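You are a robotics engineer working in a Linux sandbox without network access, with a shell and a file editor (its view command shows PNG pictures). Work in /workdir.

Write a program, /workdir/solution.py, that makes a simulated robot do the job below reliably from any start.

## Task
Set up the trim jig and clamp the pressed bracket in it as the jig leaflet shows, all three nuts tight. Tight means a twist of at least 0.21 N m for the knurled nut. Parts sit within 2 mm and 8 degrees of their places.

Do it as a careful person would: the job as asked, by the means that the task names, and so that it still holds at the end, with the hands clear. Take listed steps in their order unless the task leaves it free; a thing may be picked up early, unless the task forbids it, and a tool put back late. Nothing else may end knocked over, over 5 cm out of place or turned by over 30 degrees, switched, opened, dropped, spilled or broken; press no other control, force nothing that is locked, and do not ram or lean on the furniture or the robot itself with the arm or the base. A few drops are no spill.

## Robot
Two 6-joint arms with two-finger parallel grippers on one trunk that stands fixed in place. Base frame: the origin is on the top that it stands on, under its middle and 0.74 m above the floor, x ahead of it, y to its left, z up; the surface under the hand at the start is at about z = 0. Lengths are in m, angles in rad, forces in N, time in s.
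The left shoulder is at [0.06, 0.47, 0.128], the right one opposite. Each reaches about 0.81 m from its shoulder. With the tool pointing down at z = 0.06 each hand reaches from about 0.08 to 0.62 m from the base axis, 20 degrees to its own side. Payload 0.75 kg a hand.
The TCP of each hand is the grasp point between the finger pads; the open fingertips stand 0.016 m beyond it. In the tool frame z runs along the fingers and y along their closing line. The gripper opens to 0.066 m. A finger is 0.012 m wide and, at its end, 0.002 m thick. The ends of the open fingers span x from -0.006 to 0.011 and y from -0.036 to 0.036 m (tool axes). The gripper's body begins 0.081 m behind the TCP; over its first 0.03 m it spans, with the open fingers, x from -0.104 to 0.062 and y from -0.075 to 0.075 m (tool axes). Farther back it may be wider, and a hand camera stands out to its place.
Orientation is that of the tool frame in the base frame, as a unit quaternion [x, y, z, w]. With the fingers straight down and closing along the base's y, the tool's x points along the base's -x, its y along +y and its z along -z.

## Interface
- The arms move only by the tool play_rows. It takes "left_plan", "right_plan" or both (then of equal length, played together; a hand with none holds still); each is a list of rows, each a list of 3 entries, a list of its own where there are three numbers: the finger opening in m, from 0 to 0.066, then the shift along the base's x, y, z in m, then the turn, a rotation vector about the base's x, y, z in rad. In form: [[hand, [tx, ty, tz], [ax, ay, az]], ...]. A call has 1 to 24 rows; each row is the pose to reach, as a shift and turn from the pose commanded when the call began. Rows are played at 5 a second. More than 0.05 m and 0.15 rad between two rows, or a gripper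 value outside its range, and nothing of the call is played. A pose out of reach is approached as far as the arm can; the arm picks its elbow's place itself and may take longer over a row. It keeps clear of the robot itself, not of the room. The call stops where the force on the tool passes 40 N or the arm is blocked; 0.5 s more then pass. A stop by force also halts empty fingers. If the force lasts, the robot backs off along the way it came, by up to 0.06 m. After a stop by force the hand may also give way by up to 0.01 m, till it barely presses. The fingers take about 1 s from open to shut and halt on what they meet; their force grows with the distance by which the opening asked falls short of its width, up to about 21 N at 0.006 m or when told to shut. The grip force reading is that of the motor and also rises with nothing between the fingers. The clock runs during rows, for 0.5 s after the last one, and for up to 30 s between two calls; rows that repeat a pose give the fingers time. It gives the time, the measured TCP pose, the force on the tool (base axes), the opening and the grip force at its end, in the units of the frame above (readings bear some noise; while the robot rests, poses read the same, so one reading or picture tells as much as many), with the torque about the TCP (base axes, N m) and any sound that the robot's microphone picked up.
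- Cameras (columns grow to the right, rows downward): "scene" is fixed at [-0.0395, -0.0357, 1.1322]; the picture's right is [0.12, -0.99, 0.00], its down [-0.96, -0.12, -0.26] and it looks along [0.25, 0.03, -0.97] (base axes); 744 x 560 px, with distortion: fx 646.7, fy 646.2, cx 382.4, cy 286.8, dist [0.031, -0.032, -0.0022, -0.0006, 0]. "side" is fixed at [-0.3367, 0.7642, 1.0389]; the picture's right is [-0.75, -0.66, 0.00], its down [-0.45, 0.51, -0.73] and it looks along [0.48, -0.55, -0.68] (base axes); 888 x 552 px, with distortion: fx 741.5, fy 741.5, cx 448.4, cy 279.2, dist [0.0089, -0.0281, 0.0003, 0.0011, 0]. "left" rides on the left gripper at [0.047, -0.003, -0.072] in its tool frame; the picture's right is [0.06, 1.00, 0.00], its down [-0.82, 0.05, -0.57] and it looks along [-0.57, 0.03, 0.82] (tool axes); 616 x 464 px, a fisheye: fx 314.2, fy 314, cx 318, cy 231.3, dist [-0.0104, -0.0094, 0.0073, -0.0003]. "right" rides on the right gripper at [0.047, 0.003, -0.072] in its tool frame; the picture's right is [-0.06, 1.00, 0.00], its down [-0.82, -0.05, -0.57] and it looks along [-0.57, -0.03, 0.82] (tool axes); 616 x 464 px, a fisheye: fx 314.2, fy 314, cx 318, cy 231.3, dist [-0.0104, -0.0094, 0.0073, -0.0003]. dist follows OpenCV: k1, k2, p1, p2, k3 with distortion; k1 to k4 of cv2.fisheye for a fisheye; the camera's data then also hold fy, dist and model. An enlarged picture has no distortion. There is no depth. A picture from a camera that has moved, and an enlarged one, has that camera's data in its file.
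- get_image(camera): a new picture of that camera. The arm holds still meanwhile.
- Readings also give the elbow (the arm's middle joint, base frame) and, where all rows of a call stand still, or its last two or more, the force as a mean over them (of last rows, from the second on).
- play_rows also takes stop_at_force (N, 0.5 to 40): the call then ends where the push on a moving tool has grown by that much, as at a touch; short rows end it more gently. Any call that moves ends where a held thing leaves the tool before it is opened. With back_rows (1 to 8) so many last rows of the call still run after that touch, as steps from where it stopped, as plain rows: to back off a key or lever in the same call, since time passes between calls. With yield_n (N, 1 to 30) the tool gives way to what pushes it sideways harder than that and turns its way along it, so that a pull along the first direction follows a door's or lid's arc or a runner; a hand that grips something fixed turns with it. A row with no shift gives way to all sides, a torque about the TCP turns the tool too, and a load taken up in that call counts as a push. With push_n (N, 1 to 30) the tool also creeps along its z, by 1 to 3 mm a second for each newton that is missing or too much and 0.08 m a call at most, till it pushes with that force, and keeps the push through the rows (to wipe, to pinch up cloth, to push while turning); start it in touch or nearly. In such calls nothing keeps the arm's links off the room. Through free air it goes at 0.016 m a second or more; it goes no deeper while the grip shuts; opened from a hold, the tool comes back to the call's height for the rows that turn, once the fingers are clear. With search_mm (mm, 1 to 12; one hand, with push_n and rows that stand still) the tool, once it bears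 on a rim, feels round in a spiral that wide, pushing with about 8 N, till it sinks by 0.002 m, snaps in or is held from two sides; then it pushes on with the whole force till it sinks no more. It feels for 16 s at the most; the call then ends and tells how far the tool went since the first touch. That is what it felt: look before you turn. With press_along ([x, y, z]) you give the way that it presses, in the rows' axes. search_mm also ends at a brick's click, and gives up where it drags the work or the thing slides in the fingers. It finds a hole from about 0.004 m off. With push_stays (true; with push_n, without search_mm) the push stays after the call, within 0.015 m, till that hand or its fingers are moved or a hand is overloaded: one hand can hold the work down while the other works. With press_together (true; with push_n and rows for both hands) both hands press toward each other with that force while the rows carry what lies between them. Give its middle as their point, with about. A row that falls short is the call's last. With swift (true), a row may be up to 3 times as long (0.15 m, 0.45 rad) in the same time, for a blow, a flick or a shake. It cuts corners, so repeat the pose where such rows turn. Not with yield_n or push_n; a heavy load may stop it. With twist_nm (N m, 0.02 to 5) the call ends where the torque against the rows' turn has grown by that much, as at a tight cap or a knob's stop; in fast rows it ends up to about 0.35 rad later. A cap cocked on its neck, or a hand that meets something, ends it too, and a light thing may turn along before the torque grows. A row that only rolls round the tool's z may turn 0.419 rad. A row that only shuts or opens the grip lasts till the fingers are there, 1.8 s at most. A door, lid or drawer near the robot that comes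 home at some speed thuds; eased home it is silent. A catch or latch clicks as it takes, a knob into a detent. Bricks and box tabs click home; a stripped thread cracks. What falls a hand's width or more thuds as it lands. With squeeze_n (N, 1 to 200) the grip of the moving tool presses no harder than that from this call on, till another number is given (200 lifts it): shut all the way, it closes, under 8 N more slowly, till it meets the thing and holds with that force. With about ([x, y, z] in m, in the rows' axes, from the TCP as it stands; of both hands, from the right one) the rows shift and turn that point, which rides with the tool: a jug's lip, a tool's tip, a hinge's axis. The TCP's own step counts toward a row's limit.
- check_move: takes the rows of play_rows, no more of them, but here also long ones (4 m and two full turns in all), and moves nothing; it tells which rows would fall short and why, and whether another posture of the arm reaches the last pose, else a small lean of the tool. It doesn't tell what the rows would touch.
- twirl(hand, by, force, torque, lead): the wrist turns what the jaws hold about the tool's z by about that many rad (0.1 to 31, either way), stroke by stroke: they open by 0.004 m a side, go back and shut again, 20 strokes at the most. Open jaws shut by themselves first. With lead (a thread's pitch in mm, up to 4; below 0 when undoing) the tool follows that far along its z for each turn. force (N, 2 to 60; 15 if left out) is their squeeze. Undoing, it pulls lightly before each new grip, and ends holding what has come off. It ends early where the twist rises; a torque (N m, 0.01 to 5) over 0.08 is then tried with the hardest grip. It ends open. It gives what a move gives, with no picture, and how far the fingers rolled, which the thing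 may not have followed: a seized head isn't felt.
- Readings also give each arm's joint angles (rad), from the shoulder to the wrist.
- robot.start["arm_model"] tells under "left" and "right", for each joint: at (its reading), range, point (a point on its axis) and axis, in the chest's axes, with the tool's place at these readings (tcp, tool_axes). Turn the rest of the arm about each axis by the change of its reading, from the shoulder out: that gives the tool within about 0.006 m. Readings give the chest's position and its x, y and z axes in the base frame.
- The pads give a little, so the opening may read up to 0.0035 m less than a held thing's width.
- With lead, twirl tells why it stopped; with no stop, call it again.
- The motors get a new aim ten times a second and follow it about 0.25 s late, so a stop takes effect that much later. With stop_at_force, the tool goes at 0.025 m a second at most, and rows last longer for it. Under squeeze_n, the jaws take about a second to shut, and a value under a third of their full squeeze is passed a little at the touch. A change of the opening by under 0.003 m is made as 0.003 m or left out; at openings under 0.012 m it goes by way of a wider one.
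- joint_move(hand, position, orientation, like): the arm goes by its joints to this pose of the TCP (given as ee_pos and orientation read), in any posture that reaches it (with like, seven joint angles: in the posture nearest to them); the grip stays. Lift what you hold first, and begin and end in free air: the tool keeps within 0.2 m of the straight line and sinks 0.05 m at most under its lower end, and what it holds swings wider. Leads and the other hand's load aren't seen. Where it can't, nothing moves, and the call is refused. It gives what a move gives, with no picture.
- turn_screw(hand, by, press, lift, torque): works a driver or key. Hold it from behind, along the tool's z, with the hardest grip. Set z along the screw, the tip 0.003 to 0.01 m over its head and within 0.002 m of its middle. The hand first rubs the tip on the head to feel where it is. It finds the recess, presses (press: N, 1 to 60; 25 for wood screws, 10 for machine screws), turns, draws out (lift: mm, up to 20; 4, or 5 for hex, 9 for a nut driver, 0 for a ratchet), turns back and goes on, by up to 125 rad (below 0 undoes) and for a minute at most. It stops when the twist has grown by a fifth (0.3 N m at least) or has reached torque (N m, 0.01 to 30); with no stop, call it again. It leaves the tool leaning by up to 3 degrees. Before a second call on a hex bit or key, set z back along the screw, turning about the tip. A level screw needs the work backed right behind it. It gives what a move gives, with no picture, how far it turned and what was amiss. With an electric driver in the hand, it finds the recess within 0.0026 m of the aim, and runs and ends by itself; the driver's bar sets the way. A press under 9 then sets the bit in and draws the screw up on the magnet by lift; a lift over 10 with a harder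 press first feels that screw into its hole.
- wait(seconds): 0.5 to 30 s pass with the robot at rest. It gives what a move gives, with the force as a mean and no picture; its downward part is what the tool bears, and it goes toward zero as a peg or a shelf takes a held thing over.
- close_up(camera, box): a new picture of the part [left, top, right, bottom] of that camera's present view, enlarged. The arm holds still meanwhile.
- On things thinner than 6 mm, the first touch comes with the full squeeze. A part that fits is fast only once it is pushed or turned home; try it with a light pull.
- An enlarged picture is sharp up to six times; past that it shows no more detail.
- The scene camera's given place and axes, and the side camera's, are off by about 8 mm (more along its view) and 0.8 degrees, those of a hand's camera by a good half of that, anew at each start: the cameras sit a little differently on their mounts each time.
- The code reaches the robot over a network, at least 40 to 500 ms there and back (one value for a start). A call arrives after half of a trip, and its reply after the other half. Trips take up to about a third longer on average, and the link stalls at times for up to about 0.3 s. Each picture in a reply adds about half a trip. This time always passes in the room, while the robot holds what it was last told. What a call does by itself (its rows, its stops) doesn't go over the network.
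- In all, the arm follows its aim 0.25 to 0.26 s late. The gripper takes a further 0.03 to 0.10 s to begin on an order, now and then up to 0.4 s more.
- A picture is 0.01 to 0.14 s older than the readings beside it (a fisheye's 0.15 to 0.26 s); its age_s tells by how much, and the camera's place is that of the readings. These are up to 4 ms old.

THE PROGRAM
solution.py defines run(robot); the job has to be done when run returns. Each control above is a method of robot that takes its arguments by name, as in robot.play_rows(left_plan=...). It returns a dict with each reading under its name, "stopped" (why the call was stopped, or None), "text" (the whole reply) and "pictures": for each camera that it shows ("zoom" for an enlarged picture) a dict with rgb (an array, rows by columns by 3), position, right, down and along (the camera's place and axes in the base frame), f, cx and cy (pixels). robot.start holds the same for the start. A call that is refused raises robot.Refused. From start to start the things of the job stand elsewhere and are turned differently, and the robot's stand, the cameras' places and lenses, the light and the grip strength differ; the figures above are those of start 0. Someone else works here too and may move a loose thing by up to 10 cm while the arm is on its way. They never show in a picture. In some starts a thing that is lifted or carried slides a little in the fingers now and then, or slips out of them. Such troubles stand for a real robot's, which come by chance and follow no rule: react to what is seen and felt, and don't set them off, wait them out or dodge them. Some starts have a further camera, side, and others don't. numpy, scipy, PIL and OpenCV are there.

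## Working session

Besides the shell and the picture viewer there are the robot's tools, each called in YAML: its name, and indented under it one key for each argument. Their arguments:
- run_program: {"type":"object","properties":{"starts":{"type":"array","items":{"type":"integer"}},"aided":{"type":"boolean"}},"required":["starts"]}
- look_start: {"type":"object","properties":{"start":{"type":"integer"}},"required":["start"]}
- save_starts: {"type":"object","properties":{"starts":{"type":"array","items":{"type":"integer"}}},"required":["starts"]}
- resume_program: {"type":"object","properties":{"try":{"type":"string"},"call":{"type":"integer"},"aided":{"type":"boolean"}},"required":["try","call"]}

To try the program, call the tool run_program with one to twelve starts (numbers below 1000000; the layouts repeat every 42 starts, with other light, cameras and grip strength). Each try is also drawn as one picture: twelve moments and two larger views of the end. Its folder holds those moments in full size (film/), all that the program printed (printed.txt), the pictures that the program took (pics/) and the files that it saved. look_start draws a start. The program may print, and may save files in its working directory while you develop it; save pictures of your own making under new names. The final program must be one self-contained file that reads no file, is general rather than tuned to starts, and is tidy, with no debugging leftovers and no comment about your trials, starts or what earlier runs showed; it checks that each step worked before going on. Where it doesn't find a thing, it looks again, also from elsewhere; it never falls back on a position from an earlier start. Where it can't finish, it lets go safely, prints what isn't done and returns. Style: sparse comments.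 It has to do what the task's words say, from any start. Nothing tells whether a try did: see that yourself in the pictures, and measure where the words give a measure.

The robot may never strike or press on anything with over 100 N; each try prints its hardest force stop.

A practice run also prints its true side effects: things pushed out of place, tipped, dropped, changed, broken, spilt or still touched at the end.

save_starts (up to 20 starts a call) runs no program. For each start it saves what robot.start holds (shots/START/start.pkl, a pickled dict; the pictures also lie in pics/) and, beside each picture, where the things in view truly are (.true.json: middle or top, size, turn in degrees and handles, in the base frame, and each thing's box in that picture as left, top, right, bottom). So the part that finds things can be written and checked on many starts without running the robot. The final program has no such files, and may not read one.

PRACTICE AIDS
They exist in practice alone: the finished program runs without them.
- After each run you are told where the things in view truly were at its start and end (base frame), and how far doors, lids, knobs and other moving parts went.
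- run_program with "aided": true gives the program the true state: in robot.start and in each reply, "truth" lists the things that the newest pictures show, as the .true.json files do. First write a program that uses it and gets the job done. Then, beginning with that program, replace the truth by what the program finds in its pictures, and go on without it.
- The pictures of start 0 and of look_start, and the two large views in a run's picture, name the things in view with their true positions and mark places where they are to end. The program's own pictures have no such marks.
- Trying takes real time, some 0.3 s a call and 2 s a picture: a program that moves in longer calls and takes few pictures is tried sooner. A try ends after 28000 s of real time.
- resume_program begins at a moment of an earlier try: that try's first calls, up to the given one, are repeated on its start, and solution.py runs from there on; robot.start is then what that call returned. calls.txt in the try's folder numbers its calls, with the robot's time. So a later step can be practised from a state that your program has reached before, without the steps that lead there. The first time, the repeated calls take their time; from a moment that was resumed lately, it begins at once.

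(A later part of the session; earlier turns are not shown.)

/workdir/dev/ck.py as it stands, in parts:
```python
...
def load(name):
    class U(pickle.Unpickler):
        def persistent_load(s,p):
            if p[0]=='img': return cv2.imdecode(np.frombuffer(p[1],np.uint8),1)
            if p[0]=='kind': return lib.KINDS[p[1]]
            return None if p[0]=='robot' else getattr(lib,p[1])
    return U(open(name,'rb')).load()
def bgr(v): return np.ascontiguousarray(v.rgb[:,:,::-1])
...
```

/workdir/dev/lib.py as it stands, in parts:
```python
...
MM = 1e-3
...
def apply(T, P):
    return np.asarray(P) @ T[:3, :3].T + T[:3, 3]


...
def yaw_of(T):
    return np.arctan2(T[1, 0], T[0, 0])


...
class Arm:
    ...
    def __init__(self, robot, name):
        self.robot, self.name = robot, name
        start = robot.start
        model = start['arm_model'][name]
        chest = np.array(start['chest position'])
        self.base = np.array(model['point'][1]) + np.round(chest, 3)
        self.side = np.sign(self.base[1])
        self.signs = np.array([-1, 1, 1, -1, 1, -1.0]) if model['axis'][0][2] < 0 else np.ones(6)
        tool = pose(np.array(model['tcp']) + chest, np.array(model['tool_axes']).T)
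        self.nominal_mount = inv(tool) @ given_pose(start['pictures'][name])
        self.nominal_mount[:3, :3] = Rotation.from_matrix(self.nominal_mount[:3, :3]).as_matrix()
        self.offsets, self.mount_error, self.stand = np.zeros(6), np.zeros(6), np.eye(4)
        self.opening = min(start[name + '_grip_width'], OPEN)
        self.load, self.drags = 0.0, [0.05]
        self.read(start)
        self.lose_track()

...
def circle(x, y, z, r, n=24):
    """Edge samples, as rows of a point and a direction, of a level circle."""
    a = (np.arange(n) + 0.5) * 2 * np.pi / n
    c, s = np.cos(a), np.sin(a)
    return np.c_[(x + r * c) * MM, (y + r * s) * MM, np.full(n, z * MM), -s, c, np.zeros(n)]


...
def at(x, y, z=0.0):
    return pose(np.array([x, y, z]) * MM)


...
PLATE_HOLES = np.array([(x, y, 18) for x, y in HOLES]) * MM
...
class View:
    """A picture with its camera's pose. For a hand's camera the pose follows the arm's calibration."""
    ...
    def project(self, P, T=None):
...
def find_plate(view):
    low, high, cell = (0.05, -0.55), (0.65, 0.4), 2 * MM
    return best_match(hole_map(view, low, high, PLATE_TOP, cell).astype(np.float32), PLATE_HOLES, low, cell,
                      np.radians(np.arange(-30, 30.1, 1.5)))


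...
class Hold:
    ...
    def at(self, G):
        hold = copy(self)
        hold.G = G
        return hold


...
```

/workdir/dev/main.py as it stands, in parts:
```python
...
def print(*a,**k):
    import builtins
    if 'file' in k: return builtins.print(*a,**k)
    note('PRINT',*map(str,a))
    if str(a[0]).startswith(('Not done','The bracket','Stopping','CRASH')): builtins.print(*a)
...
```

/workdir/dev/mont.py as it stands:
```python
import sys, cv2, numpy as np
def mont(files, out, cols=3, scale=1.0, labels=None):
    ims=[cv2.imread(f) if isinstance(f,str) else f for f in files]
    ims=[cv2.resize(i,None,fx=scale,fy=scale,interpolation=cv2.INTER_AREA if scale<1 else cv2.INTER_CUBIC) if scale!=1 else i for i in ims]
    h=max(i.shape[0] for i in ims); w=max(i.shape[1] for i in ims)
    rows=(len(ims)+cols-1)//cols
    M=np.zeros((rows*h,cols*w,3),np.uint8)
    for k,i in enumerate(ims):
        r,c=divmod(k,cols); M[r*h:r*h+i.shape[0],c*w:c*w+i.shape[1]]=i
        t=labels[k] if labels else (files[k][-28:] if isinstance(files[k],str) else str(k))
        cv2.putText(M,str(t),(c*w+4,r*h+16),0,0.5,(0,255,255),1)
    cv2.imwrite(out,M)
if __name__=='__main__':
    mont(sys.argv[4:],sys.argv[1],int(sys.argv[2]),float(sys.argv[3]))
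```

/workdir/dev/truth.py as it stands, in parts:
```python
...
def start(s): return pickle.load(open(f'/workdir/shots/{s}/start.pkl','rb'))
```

View /tmp/m.png

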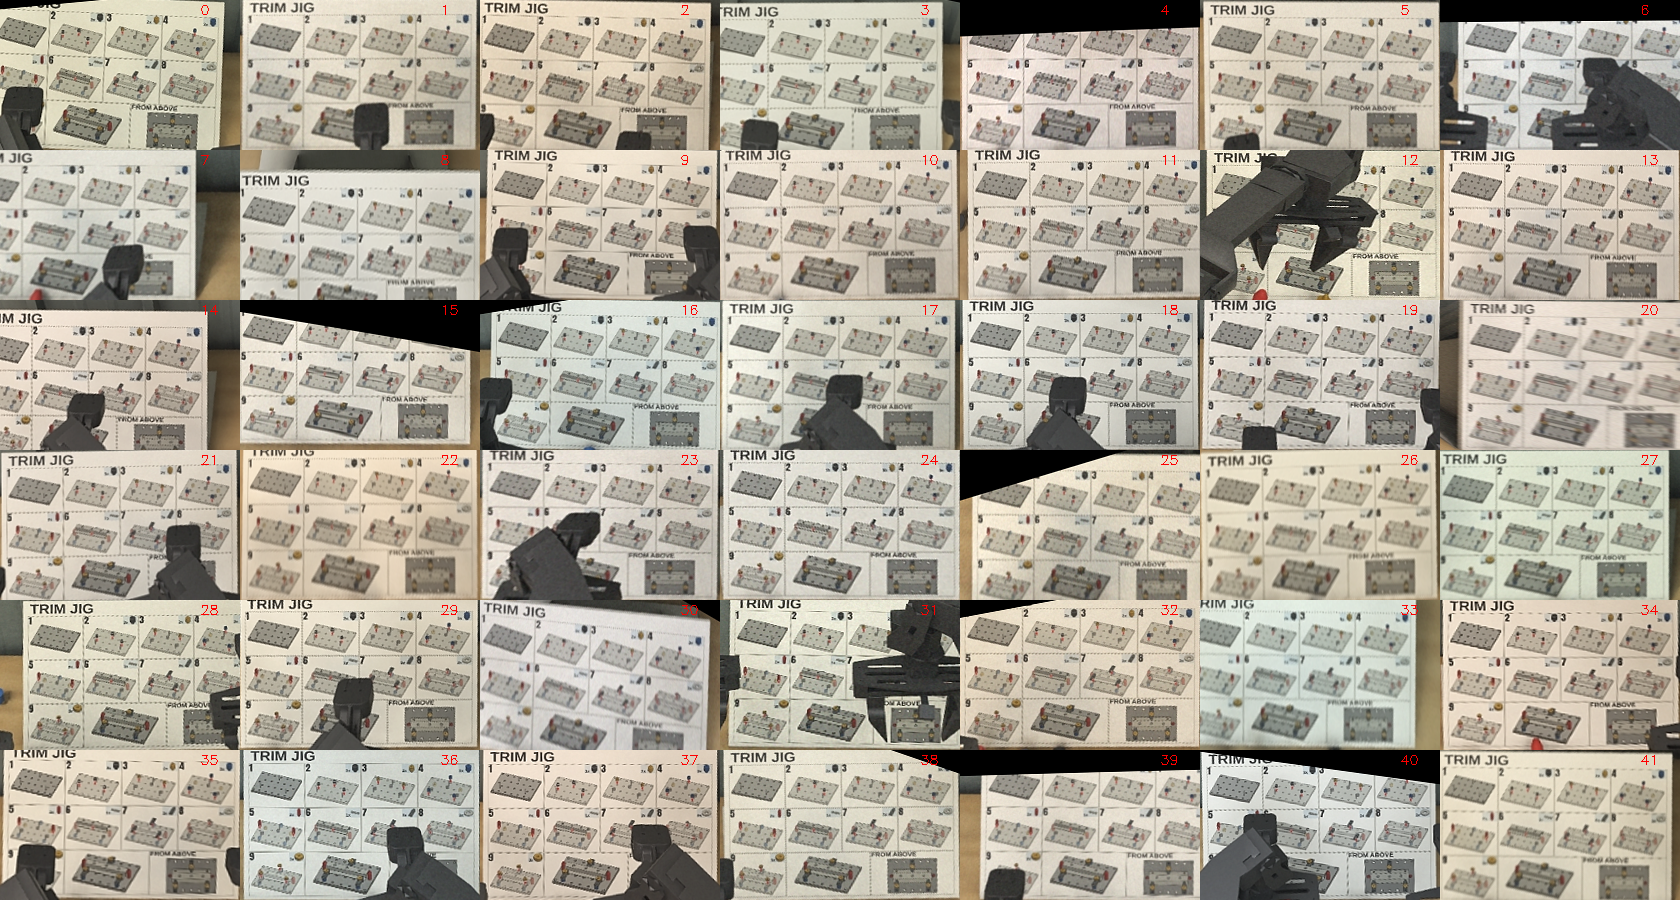

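```bash
cd /workdir/dev && cat > a2.py <<'E'
from ck import *
ims=[]
for s in range(42):
    st=pickle.load(open(f'../shots/{s}/start.pkl','rb')); v=View(st['pictures']['scene'])
    sc,plate=find_plate(v); print(s,'%.2f'%sc,(plate[:2,3]*1e3).round(),round(np.degrees(yaw_of(plate))),end=' | ' if s%3<2 else '\n')
    if s in (0,7,14,28,33,20):
        im=bgr(v)
        for u in v.project(apply(plate,PLATE_HOLES)): cv2.circle(im,tuple(u.astype(int)),1,(0,255,0),-1)
        c=np.array([(0,-210,2),(0,210,2),(148,210,259),(148,-210,259)])*MM
        cv2.polylines(im,[v.project(apply(plate@at(180,0),c)).astype(np.int32)],True,(255,0,255))
        u=v.project(apply(plate,np.array([0.13,0,0.05]))).astype(int); im=np.pad(im,((200,200),(200,200),(0,0)))[u[1]:u[1]+400,u[0]:u[0]+400]
        im=im.copy(); cv2.putText(im,str(s),(5,20),0,0.6,(0,255,255)); ims.append(im)
cv2.imwrite('/tmp/m.png',np.vstack([np.hstack(ims[:3]),np.hstack(ims[3:])]))
E
python3 a2.py
```

```text
0 0.86 [330. -26.] 0 | 1 0.63 [332. -32.] 0 | 2 0.65 [320. -40.] 0
3 0.82 [334. -38.] 0 | 4 0.61 [330. -48.] 0 | 5 0.73 [348. -72.] 0
6 0.88 [334. -36.] 0 | 7 0.61 [344. -38.] 0 | 8 0.82 [350. -48.] 0
9 0.84 [322. -84.] 0 | 10 0.39 [292. -50.] 0 | 11 0.65 [334. -52.] 0
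12 0.73 [ 320. -142.] 2 | 13 0.84 [332. -52.] 0 | 14 0.66 [ 350. -148.] 0
15 0.84 [346. -56.] 0 | 16 0.89 [328. -42.] 0 | 17 0.76 [328. -50.] 0
18 0.68 [340. -72.] 0 | 19 0.68 [346. -72.] 0 | 20 0.65 [332. -34.] 0
21 0.89 [ 314. -100.] 0 | 22 0.53 [264. -94.] 0 | 23 0.67 [348. -38.] 0
24 0.90 [ 338. -162.] 0 | 25 0.82 [334. -52.] 0 | 26 0.68 [336. -60.] 0
27 0.94 [218. -42.] 0 | 28 0.89 [ 320. -152.] 0 | 29 0.59 [350. -38.] 0
30 0.71 [ 338. -106.] 0 | 31 0.82 [330. -42.] 0 | 32 0.77 [ 346. -142.] 0
33 0.73 [ 296. -152.] 0 | 34 0.92 [ 320. -252.] 0 | 35 0.79 [326. -36.] 0
36 0.83 [344. -60.] 0 | 37 0.84 [ 334. -148.] 0 | 38 0.96 [ 340. -160.] 0
39 0.75 [330. -32.] 0 | 40 0.83 [364. -60.] 0 | 41 0.72 [338. -52.] 0
```

View /tmp/m.png

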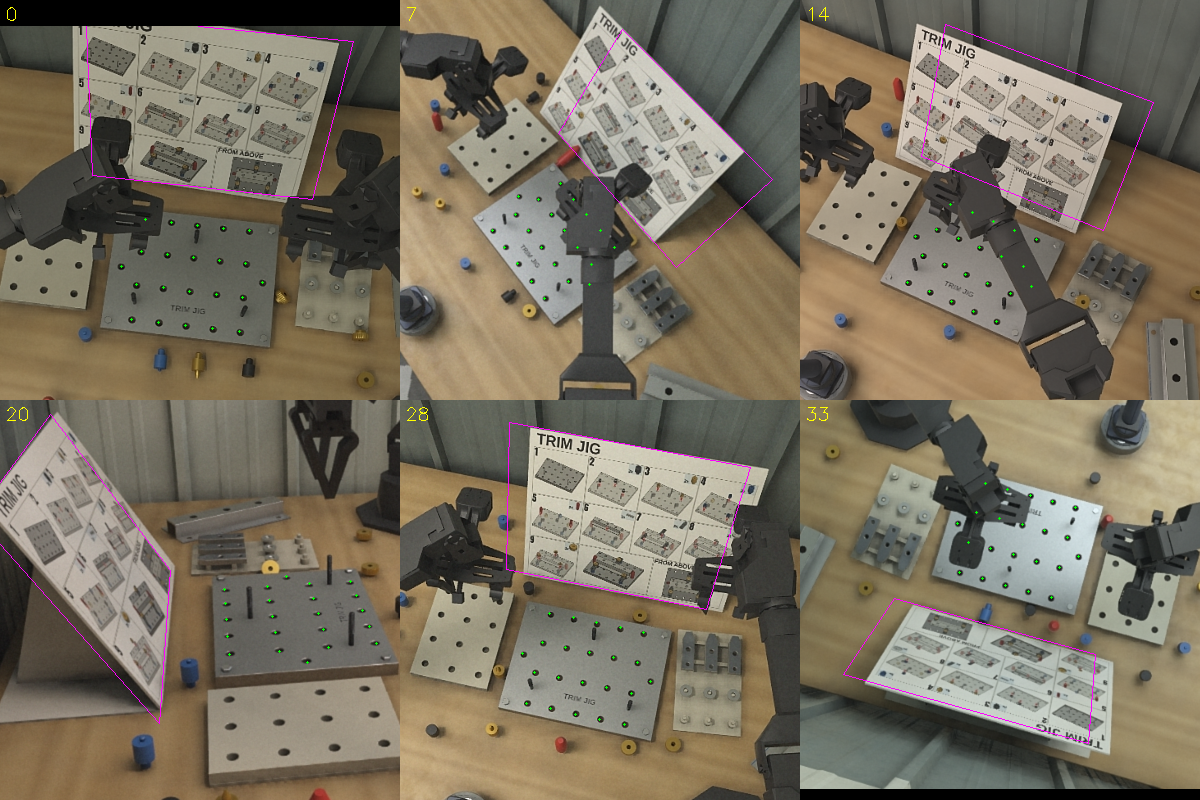

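```bash
cd /workdir; wc -l src/*.py; ls runs | tail -20; free -m
```

```text
   98 src/00_head.py
  244 src/10_arm.py
  163 src/15_shapes.py
  119 src/20_view.py
  104 src/25_fit.py
  110 src/30_calib.py
   57 src/35_colour.py
  164 src/40_world.py
   79 src/42_kinds.py
  248 src/45_find.py
  144 src/50_plan.py
  117 src/60_cell.py
  191 src/70_handle.py
  190 src/80_job.py
 2028 total
028_start1
029_start1
030_start1
031_start1
032_start1
033_start1
034_start1
035_start0
035_start19
035_start2
035_start24
035_start3
035_start31
035_start5
035_start8
036_start0
036_start19
036_start3
036_start31
037_start0
               total        used        free      shared  buff/cache   available
Mem:            3984         358        3349          13         504        3626
Swap:              0           0           0
```

```bash
cd /workdir; cat src/00_head.py src/10_arm.py src/15_shapes.py
```

```text
"""Sets up the trim jig and clamps the bracket in it, in the leaflet's order."""
from contextlib import suppress
from copy import copy
from functools import cache
from itertools import product

import cv2
import numpy as np
from numpy.lib.stride_tricks import sliding_window_view
from scipy.ndimage import grey_dilation, grey_opening, map_coordinates
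from scipy.optimize import least_squares
from scipy.spatial.transform import Rotation

MM = 1e-3
X, Y, Z = np.eye(3)
DOWN = np.diag([-1.0, 1.0, -1.0])


class Trouble(Exception):
    """A step did not work out."""


class Lost(Trouble):
    """A part is not where it was taken to be."""

    def __init__(self, part, p):
        super().__init__('the %s is not where it should be' % part.kind.name)
        self.part, self.p = part, p


# ---------------------------------------------------------------- poses

def unit(v):
    return v / np.maximum(np.linalg.norm(v, axis=-1, keepdims=True), 1e-12)


def turn(w):
    return Rotation.from_rotvec(w).as_matrix()


def turn_of(R):
    return Rotation.from_matrix(R).as_rotvec()


def spin(axis, a):
    """Rotation(s) by a about coordinate axis 0, 1 or 2."""
    a = np.asarray(a, float)
    R = np.zeros(a.shape + (3, 3))
    i, j = (axis + 1) % 3, (axis + 2) % 3
    R[..., axis, axis] = 1
    R[..., i, i] = R[..., j, j] = np.cos(a)
    R[..., j, i] = np.sin(a)
    R[..., i, j] = -np.sin(a)
    return R


def pose(p=(0, 0, 0), R=np.eye(3)):
    p, R = np.asarray(p, float), np.asarray(R, float)
    T = np.zeros(np.broadcast_shapes(p.shape[:-1], R.shape[:-2]) + (4, 4))
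    T[..., :3, :3], T[..., :3, 3], T[..., 3, 3] = R, p, 1
    return T


def flat(x, y, yaw, z=0.0):
    return pose((x, y, z), spin(2, yaw))


def inv(T):
    Rt = np.swapaxes(T[..., :3, :3], -1, -2)
    return pose(-(Rt @ T[..., :3, 3:])[..., 0], Rt)


def apply(T, P):
    return np.asarray(P) @ T[:3, :3].T + T[:3, 3]


def shifted(T, d):
    return pose(T[..., :3, 3] + d, T[..., :3, :3])


def twist(x):
    return pose(x[:3], turn(x[3:6]))


def yaw_of(T):
    return np.arctan2(T[1, 0], T[0, 0])


def angle(a, b):
    return np.arccos(np.clip(unit(a) @ unit(b), -1, 1))


def frame_along(z, x=X):
    """Rotation whose third axis is z and whose first axis is nearest to x."""
    z = unit(np.asarray(z, float))
    y = np.cross(z, x if abs(unit(x) @ z) < 0.999 else Y)
    y = unit(y)
    return np.column_stack([np.cross(y, z), y, z])
# ---------------------------------------------------------------- arms

UPPER, CRANK, FOREARM, HAND = 0.3, 0.0595, 0.3, 0.1998
Q_LOW = np.array([-2.6, -1.5, 0.50, -2.2, 0.22, -2.93])
Q_HIGH = np.array([2.6, 1.16, 2.85, 2.2, 2.10, 2.93])
OPEN, PAD_GIVE = 0.066, 1.6 * MM
SLIP = np.array([0.9, 1.5, 1.5, 2.2, 2.0, 1.5]) * MM
TRUST = np.array([0.7, 0.8, 0.7, 0.5, 0.5, 0.5])
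SUBSETS = (np.arange(1, 64)[:, None] >> np.arange(6) & 1).astype(bool)


class Arm:
    """One arm. Joint angles and poses are the calibrated ones; those of the robot's own model are called plain."""

    def __init__(self, robot, name):
        self.robot, self.name = robot, name
        start = robot.start
        model = start['arm_model'][name]
        chest = np.array(start['chest position'])
        self.base = np.array(model['point'][1]) + np.round(chest, 3)
        self.side = np.sign(self.base[1])
        self.signs = np.array([-1, 1, 1, -1, 1, -1.0]) if model['axis'][0][2] < 0 else np.ones(6)
        tool = pose(np.array(model['tcp']) + chest, np.array(model['tool_axes']).T)
        self.nominal_mount = inv(tool) @ given_pose(start['pictures'][name])
        self.nominal_mount[:3, :3] = Rotation.from_matrix(self.nominal_mount[:3, :3]).as_matrix()
        self.offsets, self.mount_error, self.stand = np.zeros(6), np.zeros(6), np.eye(4)
        self.opening = min(start[name + '_grip_width'], OPEN)
        self.load, self.drags = 0.0, [0.05]
        self.read(start)
        self.lose_track()

    def plain_links(self, q):
        """Frames of the upper arm, the forearm and the tool."""
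        R1 = spin(2, q[..., 0]) @ spin(1, q[..., 1])
        R2 = R1 @ spin(1, q[..., 2])
        R = R2 @ spin(2, q[..., 3]) @ spin(1, q[..., 4]) @ spin(2, q[..., 5])
        elbow = self.base + R1 @ np.array([CRANK, 0, UPPER])
        tcp = elbow + R2[..., 2] * FOREARM + R[..., 2] * HAND
        return pose(self.base, R1), pose(elbow, R2), pose(tcp, R)

    def links(self, q):
        return [self.stand @ T for T in self.plain_links(q)]

    def plain_fk(self, q):
        return self.plain_links(np.asarray(q))[2]

    def fk(self, q):
        return self.stand @ self.plain_fk(q)

    def ik(self, T):
        """Joint angles for pose(s) T, and their distance from the nearest limit."""
        return self.plain_ik(inv(self.stand) @ T)

    def plain_ik(self, T):
        R = T[..., :3, :3]
        w = T[..., :3, 3] - R[..., 2] * HAND - self.base
        upper, crank = np.hypot(UPPER, CRANK), np.arctan2(CRANK, UPPER)
        cos = ((w ** 2).sum(-1) - upper ** 2 - FOREARM ** 2) / (2 * upper * FOREARM)
        bend = np.arccos(np.clip(cos, -1, 1))
        q0 = np.arctan2(w[..., 1], w[..., 0])
        q1 = (np.arctan2(np.hypot(w[..., 0], w[..., 1]), w[..., 2]) - crank
              - np.arctan2(FOREARM * np.sin(bend), upper + FOREARM * np.cos(bend)))
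        M = np.swapaxes(spin(2, q0) @ spin(1, q1 + bend + crank), -1, -2) @ R
        q = np.stack([q0, q1, bend + crank, np.arctan2(M[..., 1, 2], M[..., 0, 2]),
                      np.arccos(np.clip(M[..., 2, 2], -1, 1)),
                      np.arctan2(M[..., 2, 1], -M[..., 2, 0])], -1)
        return q, np.minimum(q - Q_LOW, Q_HIGH - q).min(-1)

    def jacobian(self, q, point=None):
        upper, fore, tool = self.links(q)
        point = tool[:3, 3] if point is None else point
        wrist = fore[:3, 3] + fore[:3, 2] * FOREARM
        axes = np.array([Z, fore[:3, 1], fore[:3, 1], fore[:3, 2],
                         fore[:3, :3] @ spin(2, q[3])[:, 1], tool[:3, 2]])
        pivots = np.array([upper[:3, 3], upper[:3, 3], fore[:3, 3], wrist, wrist, wrist])
        return np.vstack([np.cross(axes, point - pivots).T, axes.T])

    @property
    def q(self):
        return self.reading + self.offsets

    @property
    def tool(self):
        return self.fk(self.q)

    @property
    def mount(self):
        return pose(self.mount_error[:3]) @ self.nominal_mount @ pose(R=turn(self.mount_error[3:]))

    def read(self, reply):
        q = np.delete(reply[self.name + '_joint angles'], 2) * self.signs
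        J = self.jacobian(q)[:3]
        miss = reply[self.name + '_ee_pos'] - self.plain_fk(q)[:3, 3]
        self.reading = q + np.linalg.solve(J.T @ J + 0.02 * np.eye(6), J.T @ miss)
        self.width = reply[self.name + '_grip_width']
        self.torque = np.array(reply[self.name + '_wrist_torque'])
        self.reply = reply

    def slack(self, q):
        """How far each joint hangs from its aim under gravity, and half its dead band."""
        _, fore, tool = self.plain_links(q)
        out = spin(2, q[0])[:, 0]
        elbow, tip = (fore[:3, 3] - self.base) @ out, (tool[:3, 3] - self.base) @ out
        wrist = elbow + FOREARM * fore[:3, 2] @ out
        torque = 9.81 * (0.65 * elbow + 0.845 * wrist + 0.30 * tip) - 6.0
        sag = np.array([0.3, 22.5 + 3.3 * torque, 6.0, 0.5, 0.3, 0.3]) * MM
        band = np.array([3.2, 19.5 + 2.0 * torque, 8.0, 3.0, 3.6, 3.4]) * MM
        return sag + self.give(q, -9.81 * self.load * Z), band

    def give(self, q, force, point=None):
        """Joint deflection under a force on the tool."""
        return self.jacobian(q, point)[:3].T @ force / np.array([250, 265, 227, 80, 90, 60.0])

    def sync(self, q):
        """Goes to q by an absolute move, after which the commanded pose is known."""
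        aim = q - self.offsets - self.slack(q)[0]
        T = self.plain_fk(aim)
        self.read(self.robot.joint_move(
            hand=self.name, position=T[:3, 3].tolist(), like=np.insert(aim * self.signs, 2, 0).tolist(),
            orientation=Rotation.from_matrix(T[:3, :3]).as_quat().tolist()))
        self.aim, self.command, self.wander, self.lost = aim, T, np.zeros(6), False

    def lose_track(self):
        """After a move that the robot ended itself, the commanded pose can only be guessed."""
        self.aim = self.reading - self.slack(self.q)[0]
        self.command, self.wander, self.lost = self.plain_fk(self.aim), np.zeros(6), True

    def play(self, aims, openings=None, **options):
        """Plays joint aims as rows. Returns why the call was stopped, or None."""
        openings = [self.opening] * len(aims) if openings is None else openings
        steps, last = [], self.aim
        for aim, opening in zip(aims, openings):
            n, most = int(abs(aim[5] - last[5])) + 1, 0.146 if (aim - last)[:5].any() else 0.41
            while True:
                between = np.linspace(last, aim, n + 1)
                T = self.plain_fk(between)
                excess = max(np.linalg.norm(np.diff(T[:, :3, 3], axis=0), axis=1).max() / 0.048,
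                             np.linalg.norm(turn_of((T[1:] @ inv(T[:-1]))[:, :3, :3]), axis=1).max() / most)
                if excess <= 1:
                    break
                n = max(n + 1, int(n * excess))
            steps += [(q, opening) for q in between[1:]]
            last = aim
        for i in range(0, len(steps), 24):
            A, chunk = self.command, steps[i:i + 24]
            rows = [[float(opening), (B[:3, 3] - A[:3, 3]).round(4).tolist(),
                     turn_of(B[:3, :3] @ A[:3, :3].T).round(4).tolist()]
                    for B, opening in ((self.plain_fk(aim), opening) for aim, opening in chunk)]
            self.read(self.robot.play_rows(**{self.name + '_plan': rows}, **options))
            self.aim, self.opening = chunk[-1]
            self.command = pose(A[:3, 3] + rows[-1][1], turn(rows[-1][2]) @ A[:3, :3])
            if self.reply['stopped'] or 'out of reach' in self.reply['text']:
                self.lose_track()
                return self.reply['stopped'] or 'out of reach'
        return None

    def aim_for(self, q, way):
        """The aim that drags each joint to q in the given direction."""
        sag, band = self.slack(q)
        return q - self.offsets - sag - self.wander + way * band

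    def follow(self, path, opening=None, push=None, rest=1, **options):
        """Follows joint waypoints, leading each joint by its dead band."""
        aims, last, way = [], self.q, np.zeros(6)
        for q in path:
            moving = np.abs(q - last) > 0.6 * MM
            way = np.where(moving, np.sign(q - last), way)
            if not aims:
                aims.append(self.aim_for(last, 0.8 * way))
            aims.append(self.aim_for(q, way))
            last = np.where(moving, q, last)
        if push is not None:
            aims += [aims[-1] + self.give(q, push) * f for f in (0.5, 1.0)]
        aims += [aims[-1]] * rest
        stopped = self.play(aims, None if opening is None else [opening] * len(aims), **options)
        if push is None and not stopped:
            self.learn(q, way)
        return stopped

    def learn(self, q, way):
        limit = np.inf if self.lost else 15 * MM
        self.wander = np.clip(self.wander + (self.q - q) * np.abs(way) * TRUST, -limit, limit)

    def line(self, T, step=0.03, start=None):
        """Joint waypoints on the straight line to pose T."""
        A = self.tool if start is None else start
        d, w = T[:3, 3] - A[:3, 3], turn_of(T[:3, :3] @ A[:3, :3].T)
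        n = int(max(np.linalg.norm(d) / step, np.linalg.norm(w) / (3 * step))) + 1
        f = np.arange(1, n + 1)[:, None] / n
        q, margin = self.ik(pose(A[:3, 3] + f * d, turn(f * w) @ A[:3, :3]))
        if margin.min() < -0.09:
            raise Trouble('a pose is out of reach')
        return list(q)

    def miss(self, T, point):
        return np.r_[apply(T, point) - apply(self.tool, point), turn_of(T[:3, :3] @ self.tool[:3, :3].T)]

    def nudge(self, T, point, tolerance):
        """One small move toward T. Joints stick and slip, so only those that are worth it are moved."""
        J = self.jacobian(self.q, apply(self.tool, point))
        Jw, error = J / tolerance[:, None], self.miss(T, point) / tolerance
        best = (np.inf, None, None)
        for joints in SUBSETS:
            step = np.zeros(6)
            step[joints] = np.linalg.solve(Jw[:, joints].T @ Jw[:, joints] + np.eye(joints.sum()) * 100,
                                           Jw[:, joints].T @ error)
            aim = np.where(joints, self.aim_for(self.q + step, np.sign(step)), self.aim)
            travel = np.linalg.norm(J[:3] @ (aim - self.aim))
            cost = (((Jw @ step - error) ** 2).sum() + ((Jw * SLIP * joints) ** 2).sum()
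                    + min(travel, 0.015) * 0.06 * MM / tolerance[0] ** 2)
            best = min(best, (cost, step, aim), key=lambda b: b[0])
        goal = self.q + best[1]
        stopped = self.play([best[2]] * 2)
        if not stopped:
            self.learn(goal, np.sign(best[1]))
        return stopped

    def settle(self, T, point=(0, 0, 0), across=0.6 * MM, along=1.0 * MM, lean=0.015, tries=8):
        """Small corrections till the given point of the tool is where pose T puts it."""
        for _ in range(tries + 1):
            miss = self.miss(T, point)
            if np.hypot(*miss[:2]) < across and abs(miss[2]) < along and np.linalg.norm(miss[3:]) < lean:
                return True
            if _ == tries or self.nudge(T, point, np.array([across, across, along, lean, lean, lean])):
                return False

    def dip(self, depth, point, force):
        """Lowers a point of the tool by the shoulder alone, then presses and stirs it so that it finds a chamfer."""
        q, way, tip = self.q, np.eye(6)[1], apply(self.tool, point)
        step = way * depth / -self.jacobian(q, tip)[2, 1]
        aims = [self.aim_for(q + f * step, way) for f in (0, 0.5, 1)]
        stirs = [self.give(q, -min(k / 2 + 0.5, 1) * force * Z, tip) + self.give(q, stir * spin(2, 1.2 * k) @ X, tip) * (1 - way)
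                 for k, stir in enumerate([0] * 2 + [2.0] * 3 + [3.5] * 11 + [1.5, 0, 0])]
        return self.play(aims + [aims[-1] + stir for stir in stirs])

    def roll(self, to, **options):
        return self.play([np.r_[self.aim[:5], to - self.offsets[5]]] * 2, **options)

    def grip(self, opening):
        return self.play([self.aim], [opening])

    def holds(self, width):
        """Whether the shut fingers have something of about this width between them."""
        return self.opening == 0 and abs(self.width + PAD_GIVE - width) < 3.5 * MM
# ---------------------------------------------------------------- shapes (given in mm, kept in m)

class Section:
    """A plane outline with a table of the signed distance to it."""

    def __init__(self, corners, holes=()):
        self.corners = np.array(corners, float) * MM
        self.cell = max(np.ptp(self.corners, axis=0).max() / 250, 0.25 * MM)
        self.low = self.corners.min(0) - 0.03
        self.high = self.corners.max(0) + 0.03
        grid = np.stack(np.meshgrid(*map(np.arange, self.low, self.high + 2 * self.cell, [self.cell] * 2),
                                    indexing='ij'), -1)
        gap, inside = np.full(grid.shape[:2], np.inf), np.zeros(grid.shape[:2], bool)
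        for a, b in zip(self.corners, np.roll(self.corners, -1, 0)):
            d, side = grid - a, b - a
            t = np.clip(d @ side / (side @ side), 0, 1)
            gap = np.minimum(gap, np.linalg.norm(d - t[..., None] * side, axis=-1))
            if side[1]:
                inside ^= ((d[..., 1] < 0) != (d[..., 1] < side[1])) & (d[..., 0] < d[..., 1] * side[0] / side[1])
        self.table = np.where(inside, -gap, gap)
        for hole in np.reshape(holes, (-1, 3)) * MM:
            self.table = np.maximum(self.table, hole[2] - np.linalg.norm(grid - hole[:2], axis=-1))

    def distance(self, u, v):
        i, j = ((np.clip(w, self.low[k], self.high[k]) - self.low[k]) / self.cell for k, w in enumerate((u, v)))
        return map_coordinates(self.table, [i, j], order=1)


def circle(x, y, z, r, n=24):
    """Edge samples, as rows of a point and a direction, of a level circle."""
    a = (np.arange(n) + 0.5) * 2 * np.pi / n
    c, s = np.cos(a), np.sin(a)
    return np.c_[(x + r * c) * MM, (y + r * s) * MM, np.full(n, z * MM), -s, c, np.zeros(n)]


def stroke(a, b, step):
    """Edge samples of a straight line."""
    a, b = np.array(a, float), np.array(b, float)
    n = int(round(np.linalg.norm(b - a) / step))
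    return np.c_[(a + (np.arange(n)[:, None] + 0.5) / max(n, 1) * (b - a)) * MM, np.tile(unit(b - a), (n, 1))]


def outline(corners, z, step):
    return np.vstack([stroke([*a, z], [*b, z], step) for a, b in zip(corners, np.roll(corners, -1, 0))])


def moved(T, edges):
    return np.c_[apply(T, edges[:, :3]), edges[:, 3:] @ T[:3, :3].T]


def oblong(x, y):
    return [(-x, -y), (x, -y), (x, y), (-x, y)]


class Turned:
    """A body turned about z from a profile of (radius, height), from the bottom to the top."""

    def __init__(self, profile):
        self.profile = np.array(profile, float)
        self.section = Section(np.vstack([self.profile, self.profile[::-1] * (-1, 1)]))
        r = self.profile[:, 0].max()
        self.box = np.array([(-r, -r, profile[0][1]), (r, r, profile[-1][1])]) * MM
        self.rings = np.vstack([circle(0, 0, z, r, int(12 + 2.2 * r)) for r, z in profile])

    def distance(self, P):
        return self.section.distance(np.hypot(P[..., 0], P[..., 1]), P[..., 2])

    def edges(self, eye):
        edges, eye = [self.rings], eye / MM
        for (r0, z0), (r1, z1) in zip(self.profile, self.profile[1:]):
            if z1 - z0 > 1:
                cos = (r0 + (r1 - r0) / (z1 - z0) * (eye[2] - z0)) / max(np.hypot(*eye[:2]), 1e-6)
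                for a in np.arctan2(eye[1], eye[0]) + np.arccos(cos) * np.array([-1, 1]) if abs(cos) < 1 else ():
                    c, s = np.cos(a), np.sin(a)
                    edges.append(stroke((r0 * c, r0 * s, z0), (r1 * c, r1 * s, z1), 2.0))
        return np.vstack(edges)


class Slab:
    """An outline in x and y, with round holes (x, y, radius), drawn out between two heights."""

    def __init__(self, corners, bottom, top, step=5.0, holes=()):
        self.section = Section(corners, holes)
        self.box = np.c_[[np.min(corners, 0), np.max(corners, 0)], [bottom, top]] * MM
        self.lines = np.vstack([outline(corners, bottom, step), outline(corners, top, step)]
                               + [stroke([*c, bottom], [*c, top], step) for c in corners])

    def distance(self, P):
        across = self.section.distance(P[..., 0], P[..., 1])
        along = np.maximum(self.box[0, 2] - P[..., 2], P[..., 2] - self.box[1, 2])
        return np.minimum(np.maximum(across, along), 0) + np.hypot(np.maximum(across, 0), np.maximum(along, 0))

    def edges(self, eye):
        return self.lines


class Shape:
    """Solids, each at its pose, and further edges such as those of holes."""

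    def __init__(self, solids, marks=(), marks_only=False):
        self.solids = [s if isinstance(s, tuple) else (s, np.eye(4)) for s in solids]
        self.outlined = [] if marks_only else self.solids
        self.marks = np.vstack([np.zeros((0, 6)), *marks])
        corners = np.vstack([apply(T, np.array(np.meshgrid(*solid.box.T)).reshape(3, -1).T)
                             for solid, T in self.solids])
        self.box = np.array([corners.min(0), corners.max(0)])
        self.middle, self.radius = self.box.mean(0), np.linalg.norm(self.box[1] - self.box[0]) / 2

    def distance(self, P, far=0.025):
        """Signed distance, cut off at far."""
        gap = np.full(P.shape[:-1], far)
        for solid, T in self.solids:
            Q = apply(inv(T), P)
            near = ((Q > solid.box[0] - far) & (Q < solid.box[1] + far)).all(-1)
            if near.any():
                gap[near] = np.minimum(gap[near], solid.distance(Q[near]))
        return gap

    def edges(self, eye):
        return np.vstack([self.marks] + [moved(T, solid.edges(apply(inv(T), eye))) for solid, T in self.outlined])


def at(x, y, z=0.0):
    return pose(np.array([x, y, z]) * MM)


SPIGOT = [(4.4, 0), (5.9, 1.5), (5.9, 12)]
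REST = Shape([Turned(SPIGOT + [(11, 12), (11, 31), (10, 32)])])
PIN = Shape([Turned(SPIGOT + [(11, 12), (11, 32), (4.4, 32), (4.4, 37.4), (1.2, 46)])])
HEEL = Shape([Turned(SPIGOT + [(11, 12), (11, 34.8), (3, 34.8), (3, 38.6), (1.8, 40)])])
GUIDE = Shape([Turned(SPIGOT + [(10.35, 12), (10.35, 60), (5.3, 72)])])
NUT = Shape([Turned([(9, 0), (9, 6), (14, 6), (14, 17)])], [circle(0, 0, z, 4.2) for z in (0, 17)])
WASHER = Shape([Turned([(12, 0), (12, 4)])], [circle(0, 0, z, 5.2) for z in (0, 4)])
STRAP = Shape([Slab([(-42, -12), (22, -12), (38, -6), (38, 6), (22, 12), (-42, 12)], 0.5, 9.5, 3)],
              [circle(x, 0, z, r) for x, r in ((0, 5.35), (-32, 4.7)) for z in (0, 10)])
HAT = [(-46, 0), (46, 0), (46, 3), (20, 3), (18.5, 29.2), (-18.5, 29.2), (-20, 3), (-46, 3)]
PIN_HOLES = Shape([(Slab(HAT, -116, 116, 7), pose(R=spin(0, np.pi / 2)))], [circle(32, y, 3.1, 4.9) for y in (-96, 96)], True)
BRACKET = Shape(PIN_HOLES.solids, [PIN_HOLES.marks] + [circle(0, y, 29.3, 7.5) for y in (-70, 0, 70)])
STUD = Turned([(3.2, 18), (3.2, 30), (3.9, 31), (3.9, 65.5), (2.6, 66.7)])
BOLT = Turned([(7, 18), (7, 23)])

PLATE_TOP = 18 * MM
HOLES = [(x, y) for x in (-96, -32, 32, 96) for y in (-96, -48, 0, 48, 96)] + [(0, 128), (0, -128)]
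STUDS = [(64, 0), (-64, 96), (-64, -96)]
PLATE_HOLES = np.array([(x, y, 18) for x, y in HOLES]) * MM
PLATE = Shape([Slab(oblong(115, 150), 0, 18, 12, [(x, y, 6.3) for x, y in HOLES])] + [(STUD, at(*s)) for s in STUDS]
              + [(BOLT, at(*b)) for b in oblong(102, 138)], [circle(x, y, 18, 6.3, 16) for x, y in HOLES])

RACK_HOLES = [(x, y) for x in (-81, -27, 27, 81) for y in (-54, 0, 54)]
RACK = Shape([Slab(oblong(106, 78), 0, 19, 10, [(x, y, 6.5) for x, y in RACK_HOLES])],
             [circle(x, y, 19, 6.5, 16) for x, y in RACK_HOLES])
PEDESTAL, SPIKE = Turned([(8, 4), (8, 15), (3.3, 15), (3.3, 19)]), Turned([(8, 4), (8, 14), (3.3, 14), (3.3, 22)])
RAIL = Slab(oblong(4, 58), 4, 15, 8)
TRAY = Shape([Slab(oblong(105, 65), 0, 4, 6), (RAIL, at(35, 0)), (RAIL, at(75, 0))]
             + [(solid, at(x, y)) for solid, x in ((PEDESTAL, -27), (SPIKE, -83)) for y in (-46, 0, 46)])
TRAY_PLACES = [(shape, at(x, y, 15)) for shape, x in ((STRAP, 57), (WASHER, -27)) for y in (-46, 0, 46)]
FULL_TRAY = Shape(TRAY.solids + [(shape.solids[0][0], T) for shape, T in TRAY_PLACES])
LEAFLET = Shape([(Slab([(0, 2), (148, 259), (185, 2)], -210, 210, 10), pose(R=spin(0, np.pi / 2)))])
MAST = Shape([Turned([(50, 0), (50, 42), (36, 42), (36, 100)]),
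              (Turned([(20, 0), (20, 500)]), pose((-0.004, 0, 0.09), spin(1, -0.33)))])
SHOULDER = Shape([Turned([(108, 0), (108, 14), (78, 14), (78, 80), (62, 80), (62, 160)]),
                  (Slab(oblong(70, 55), 0, 65, 50), at(-140, 0))])
SHOULDER_GUARD = Shape([(Slab(oblong(153, 99), 0, 77, 50), at(-49, 0)), Turned([(68, 0), (68, 165)])])
```

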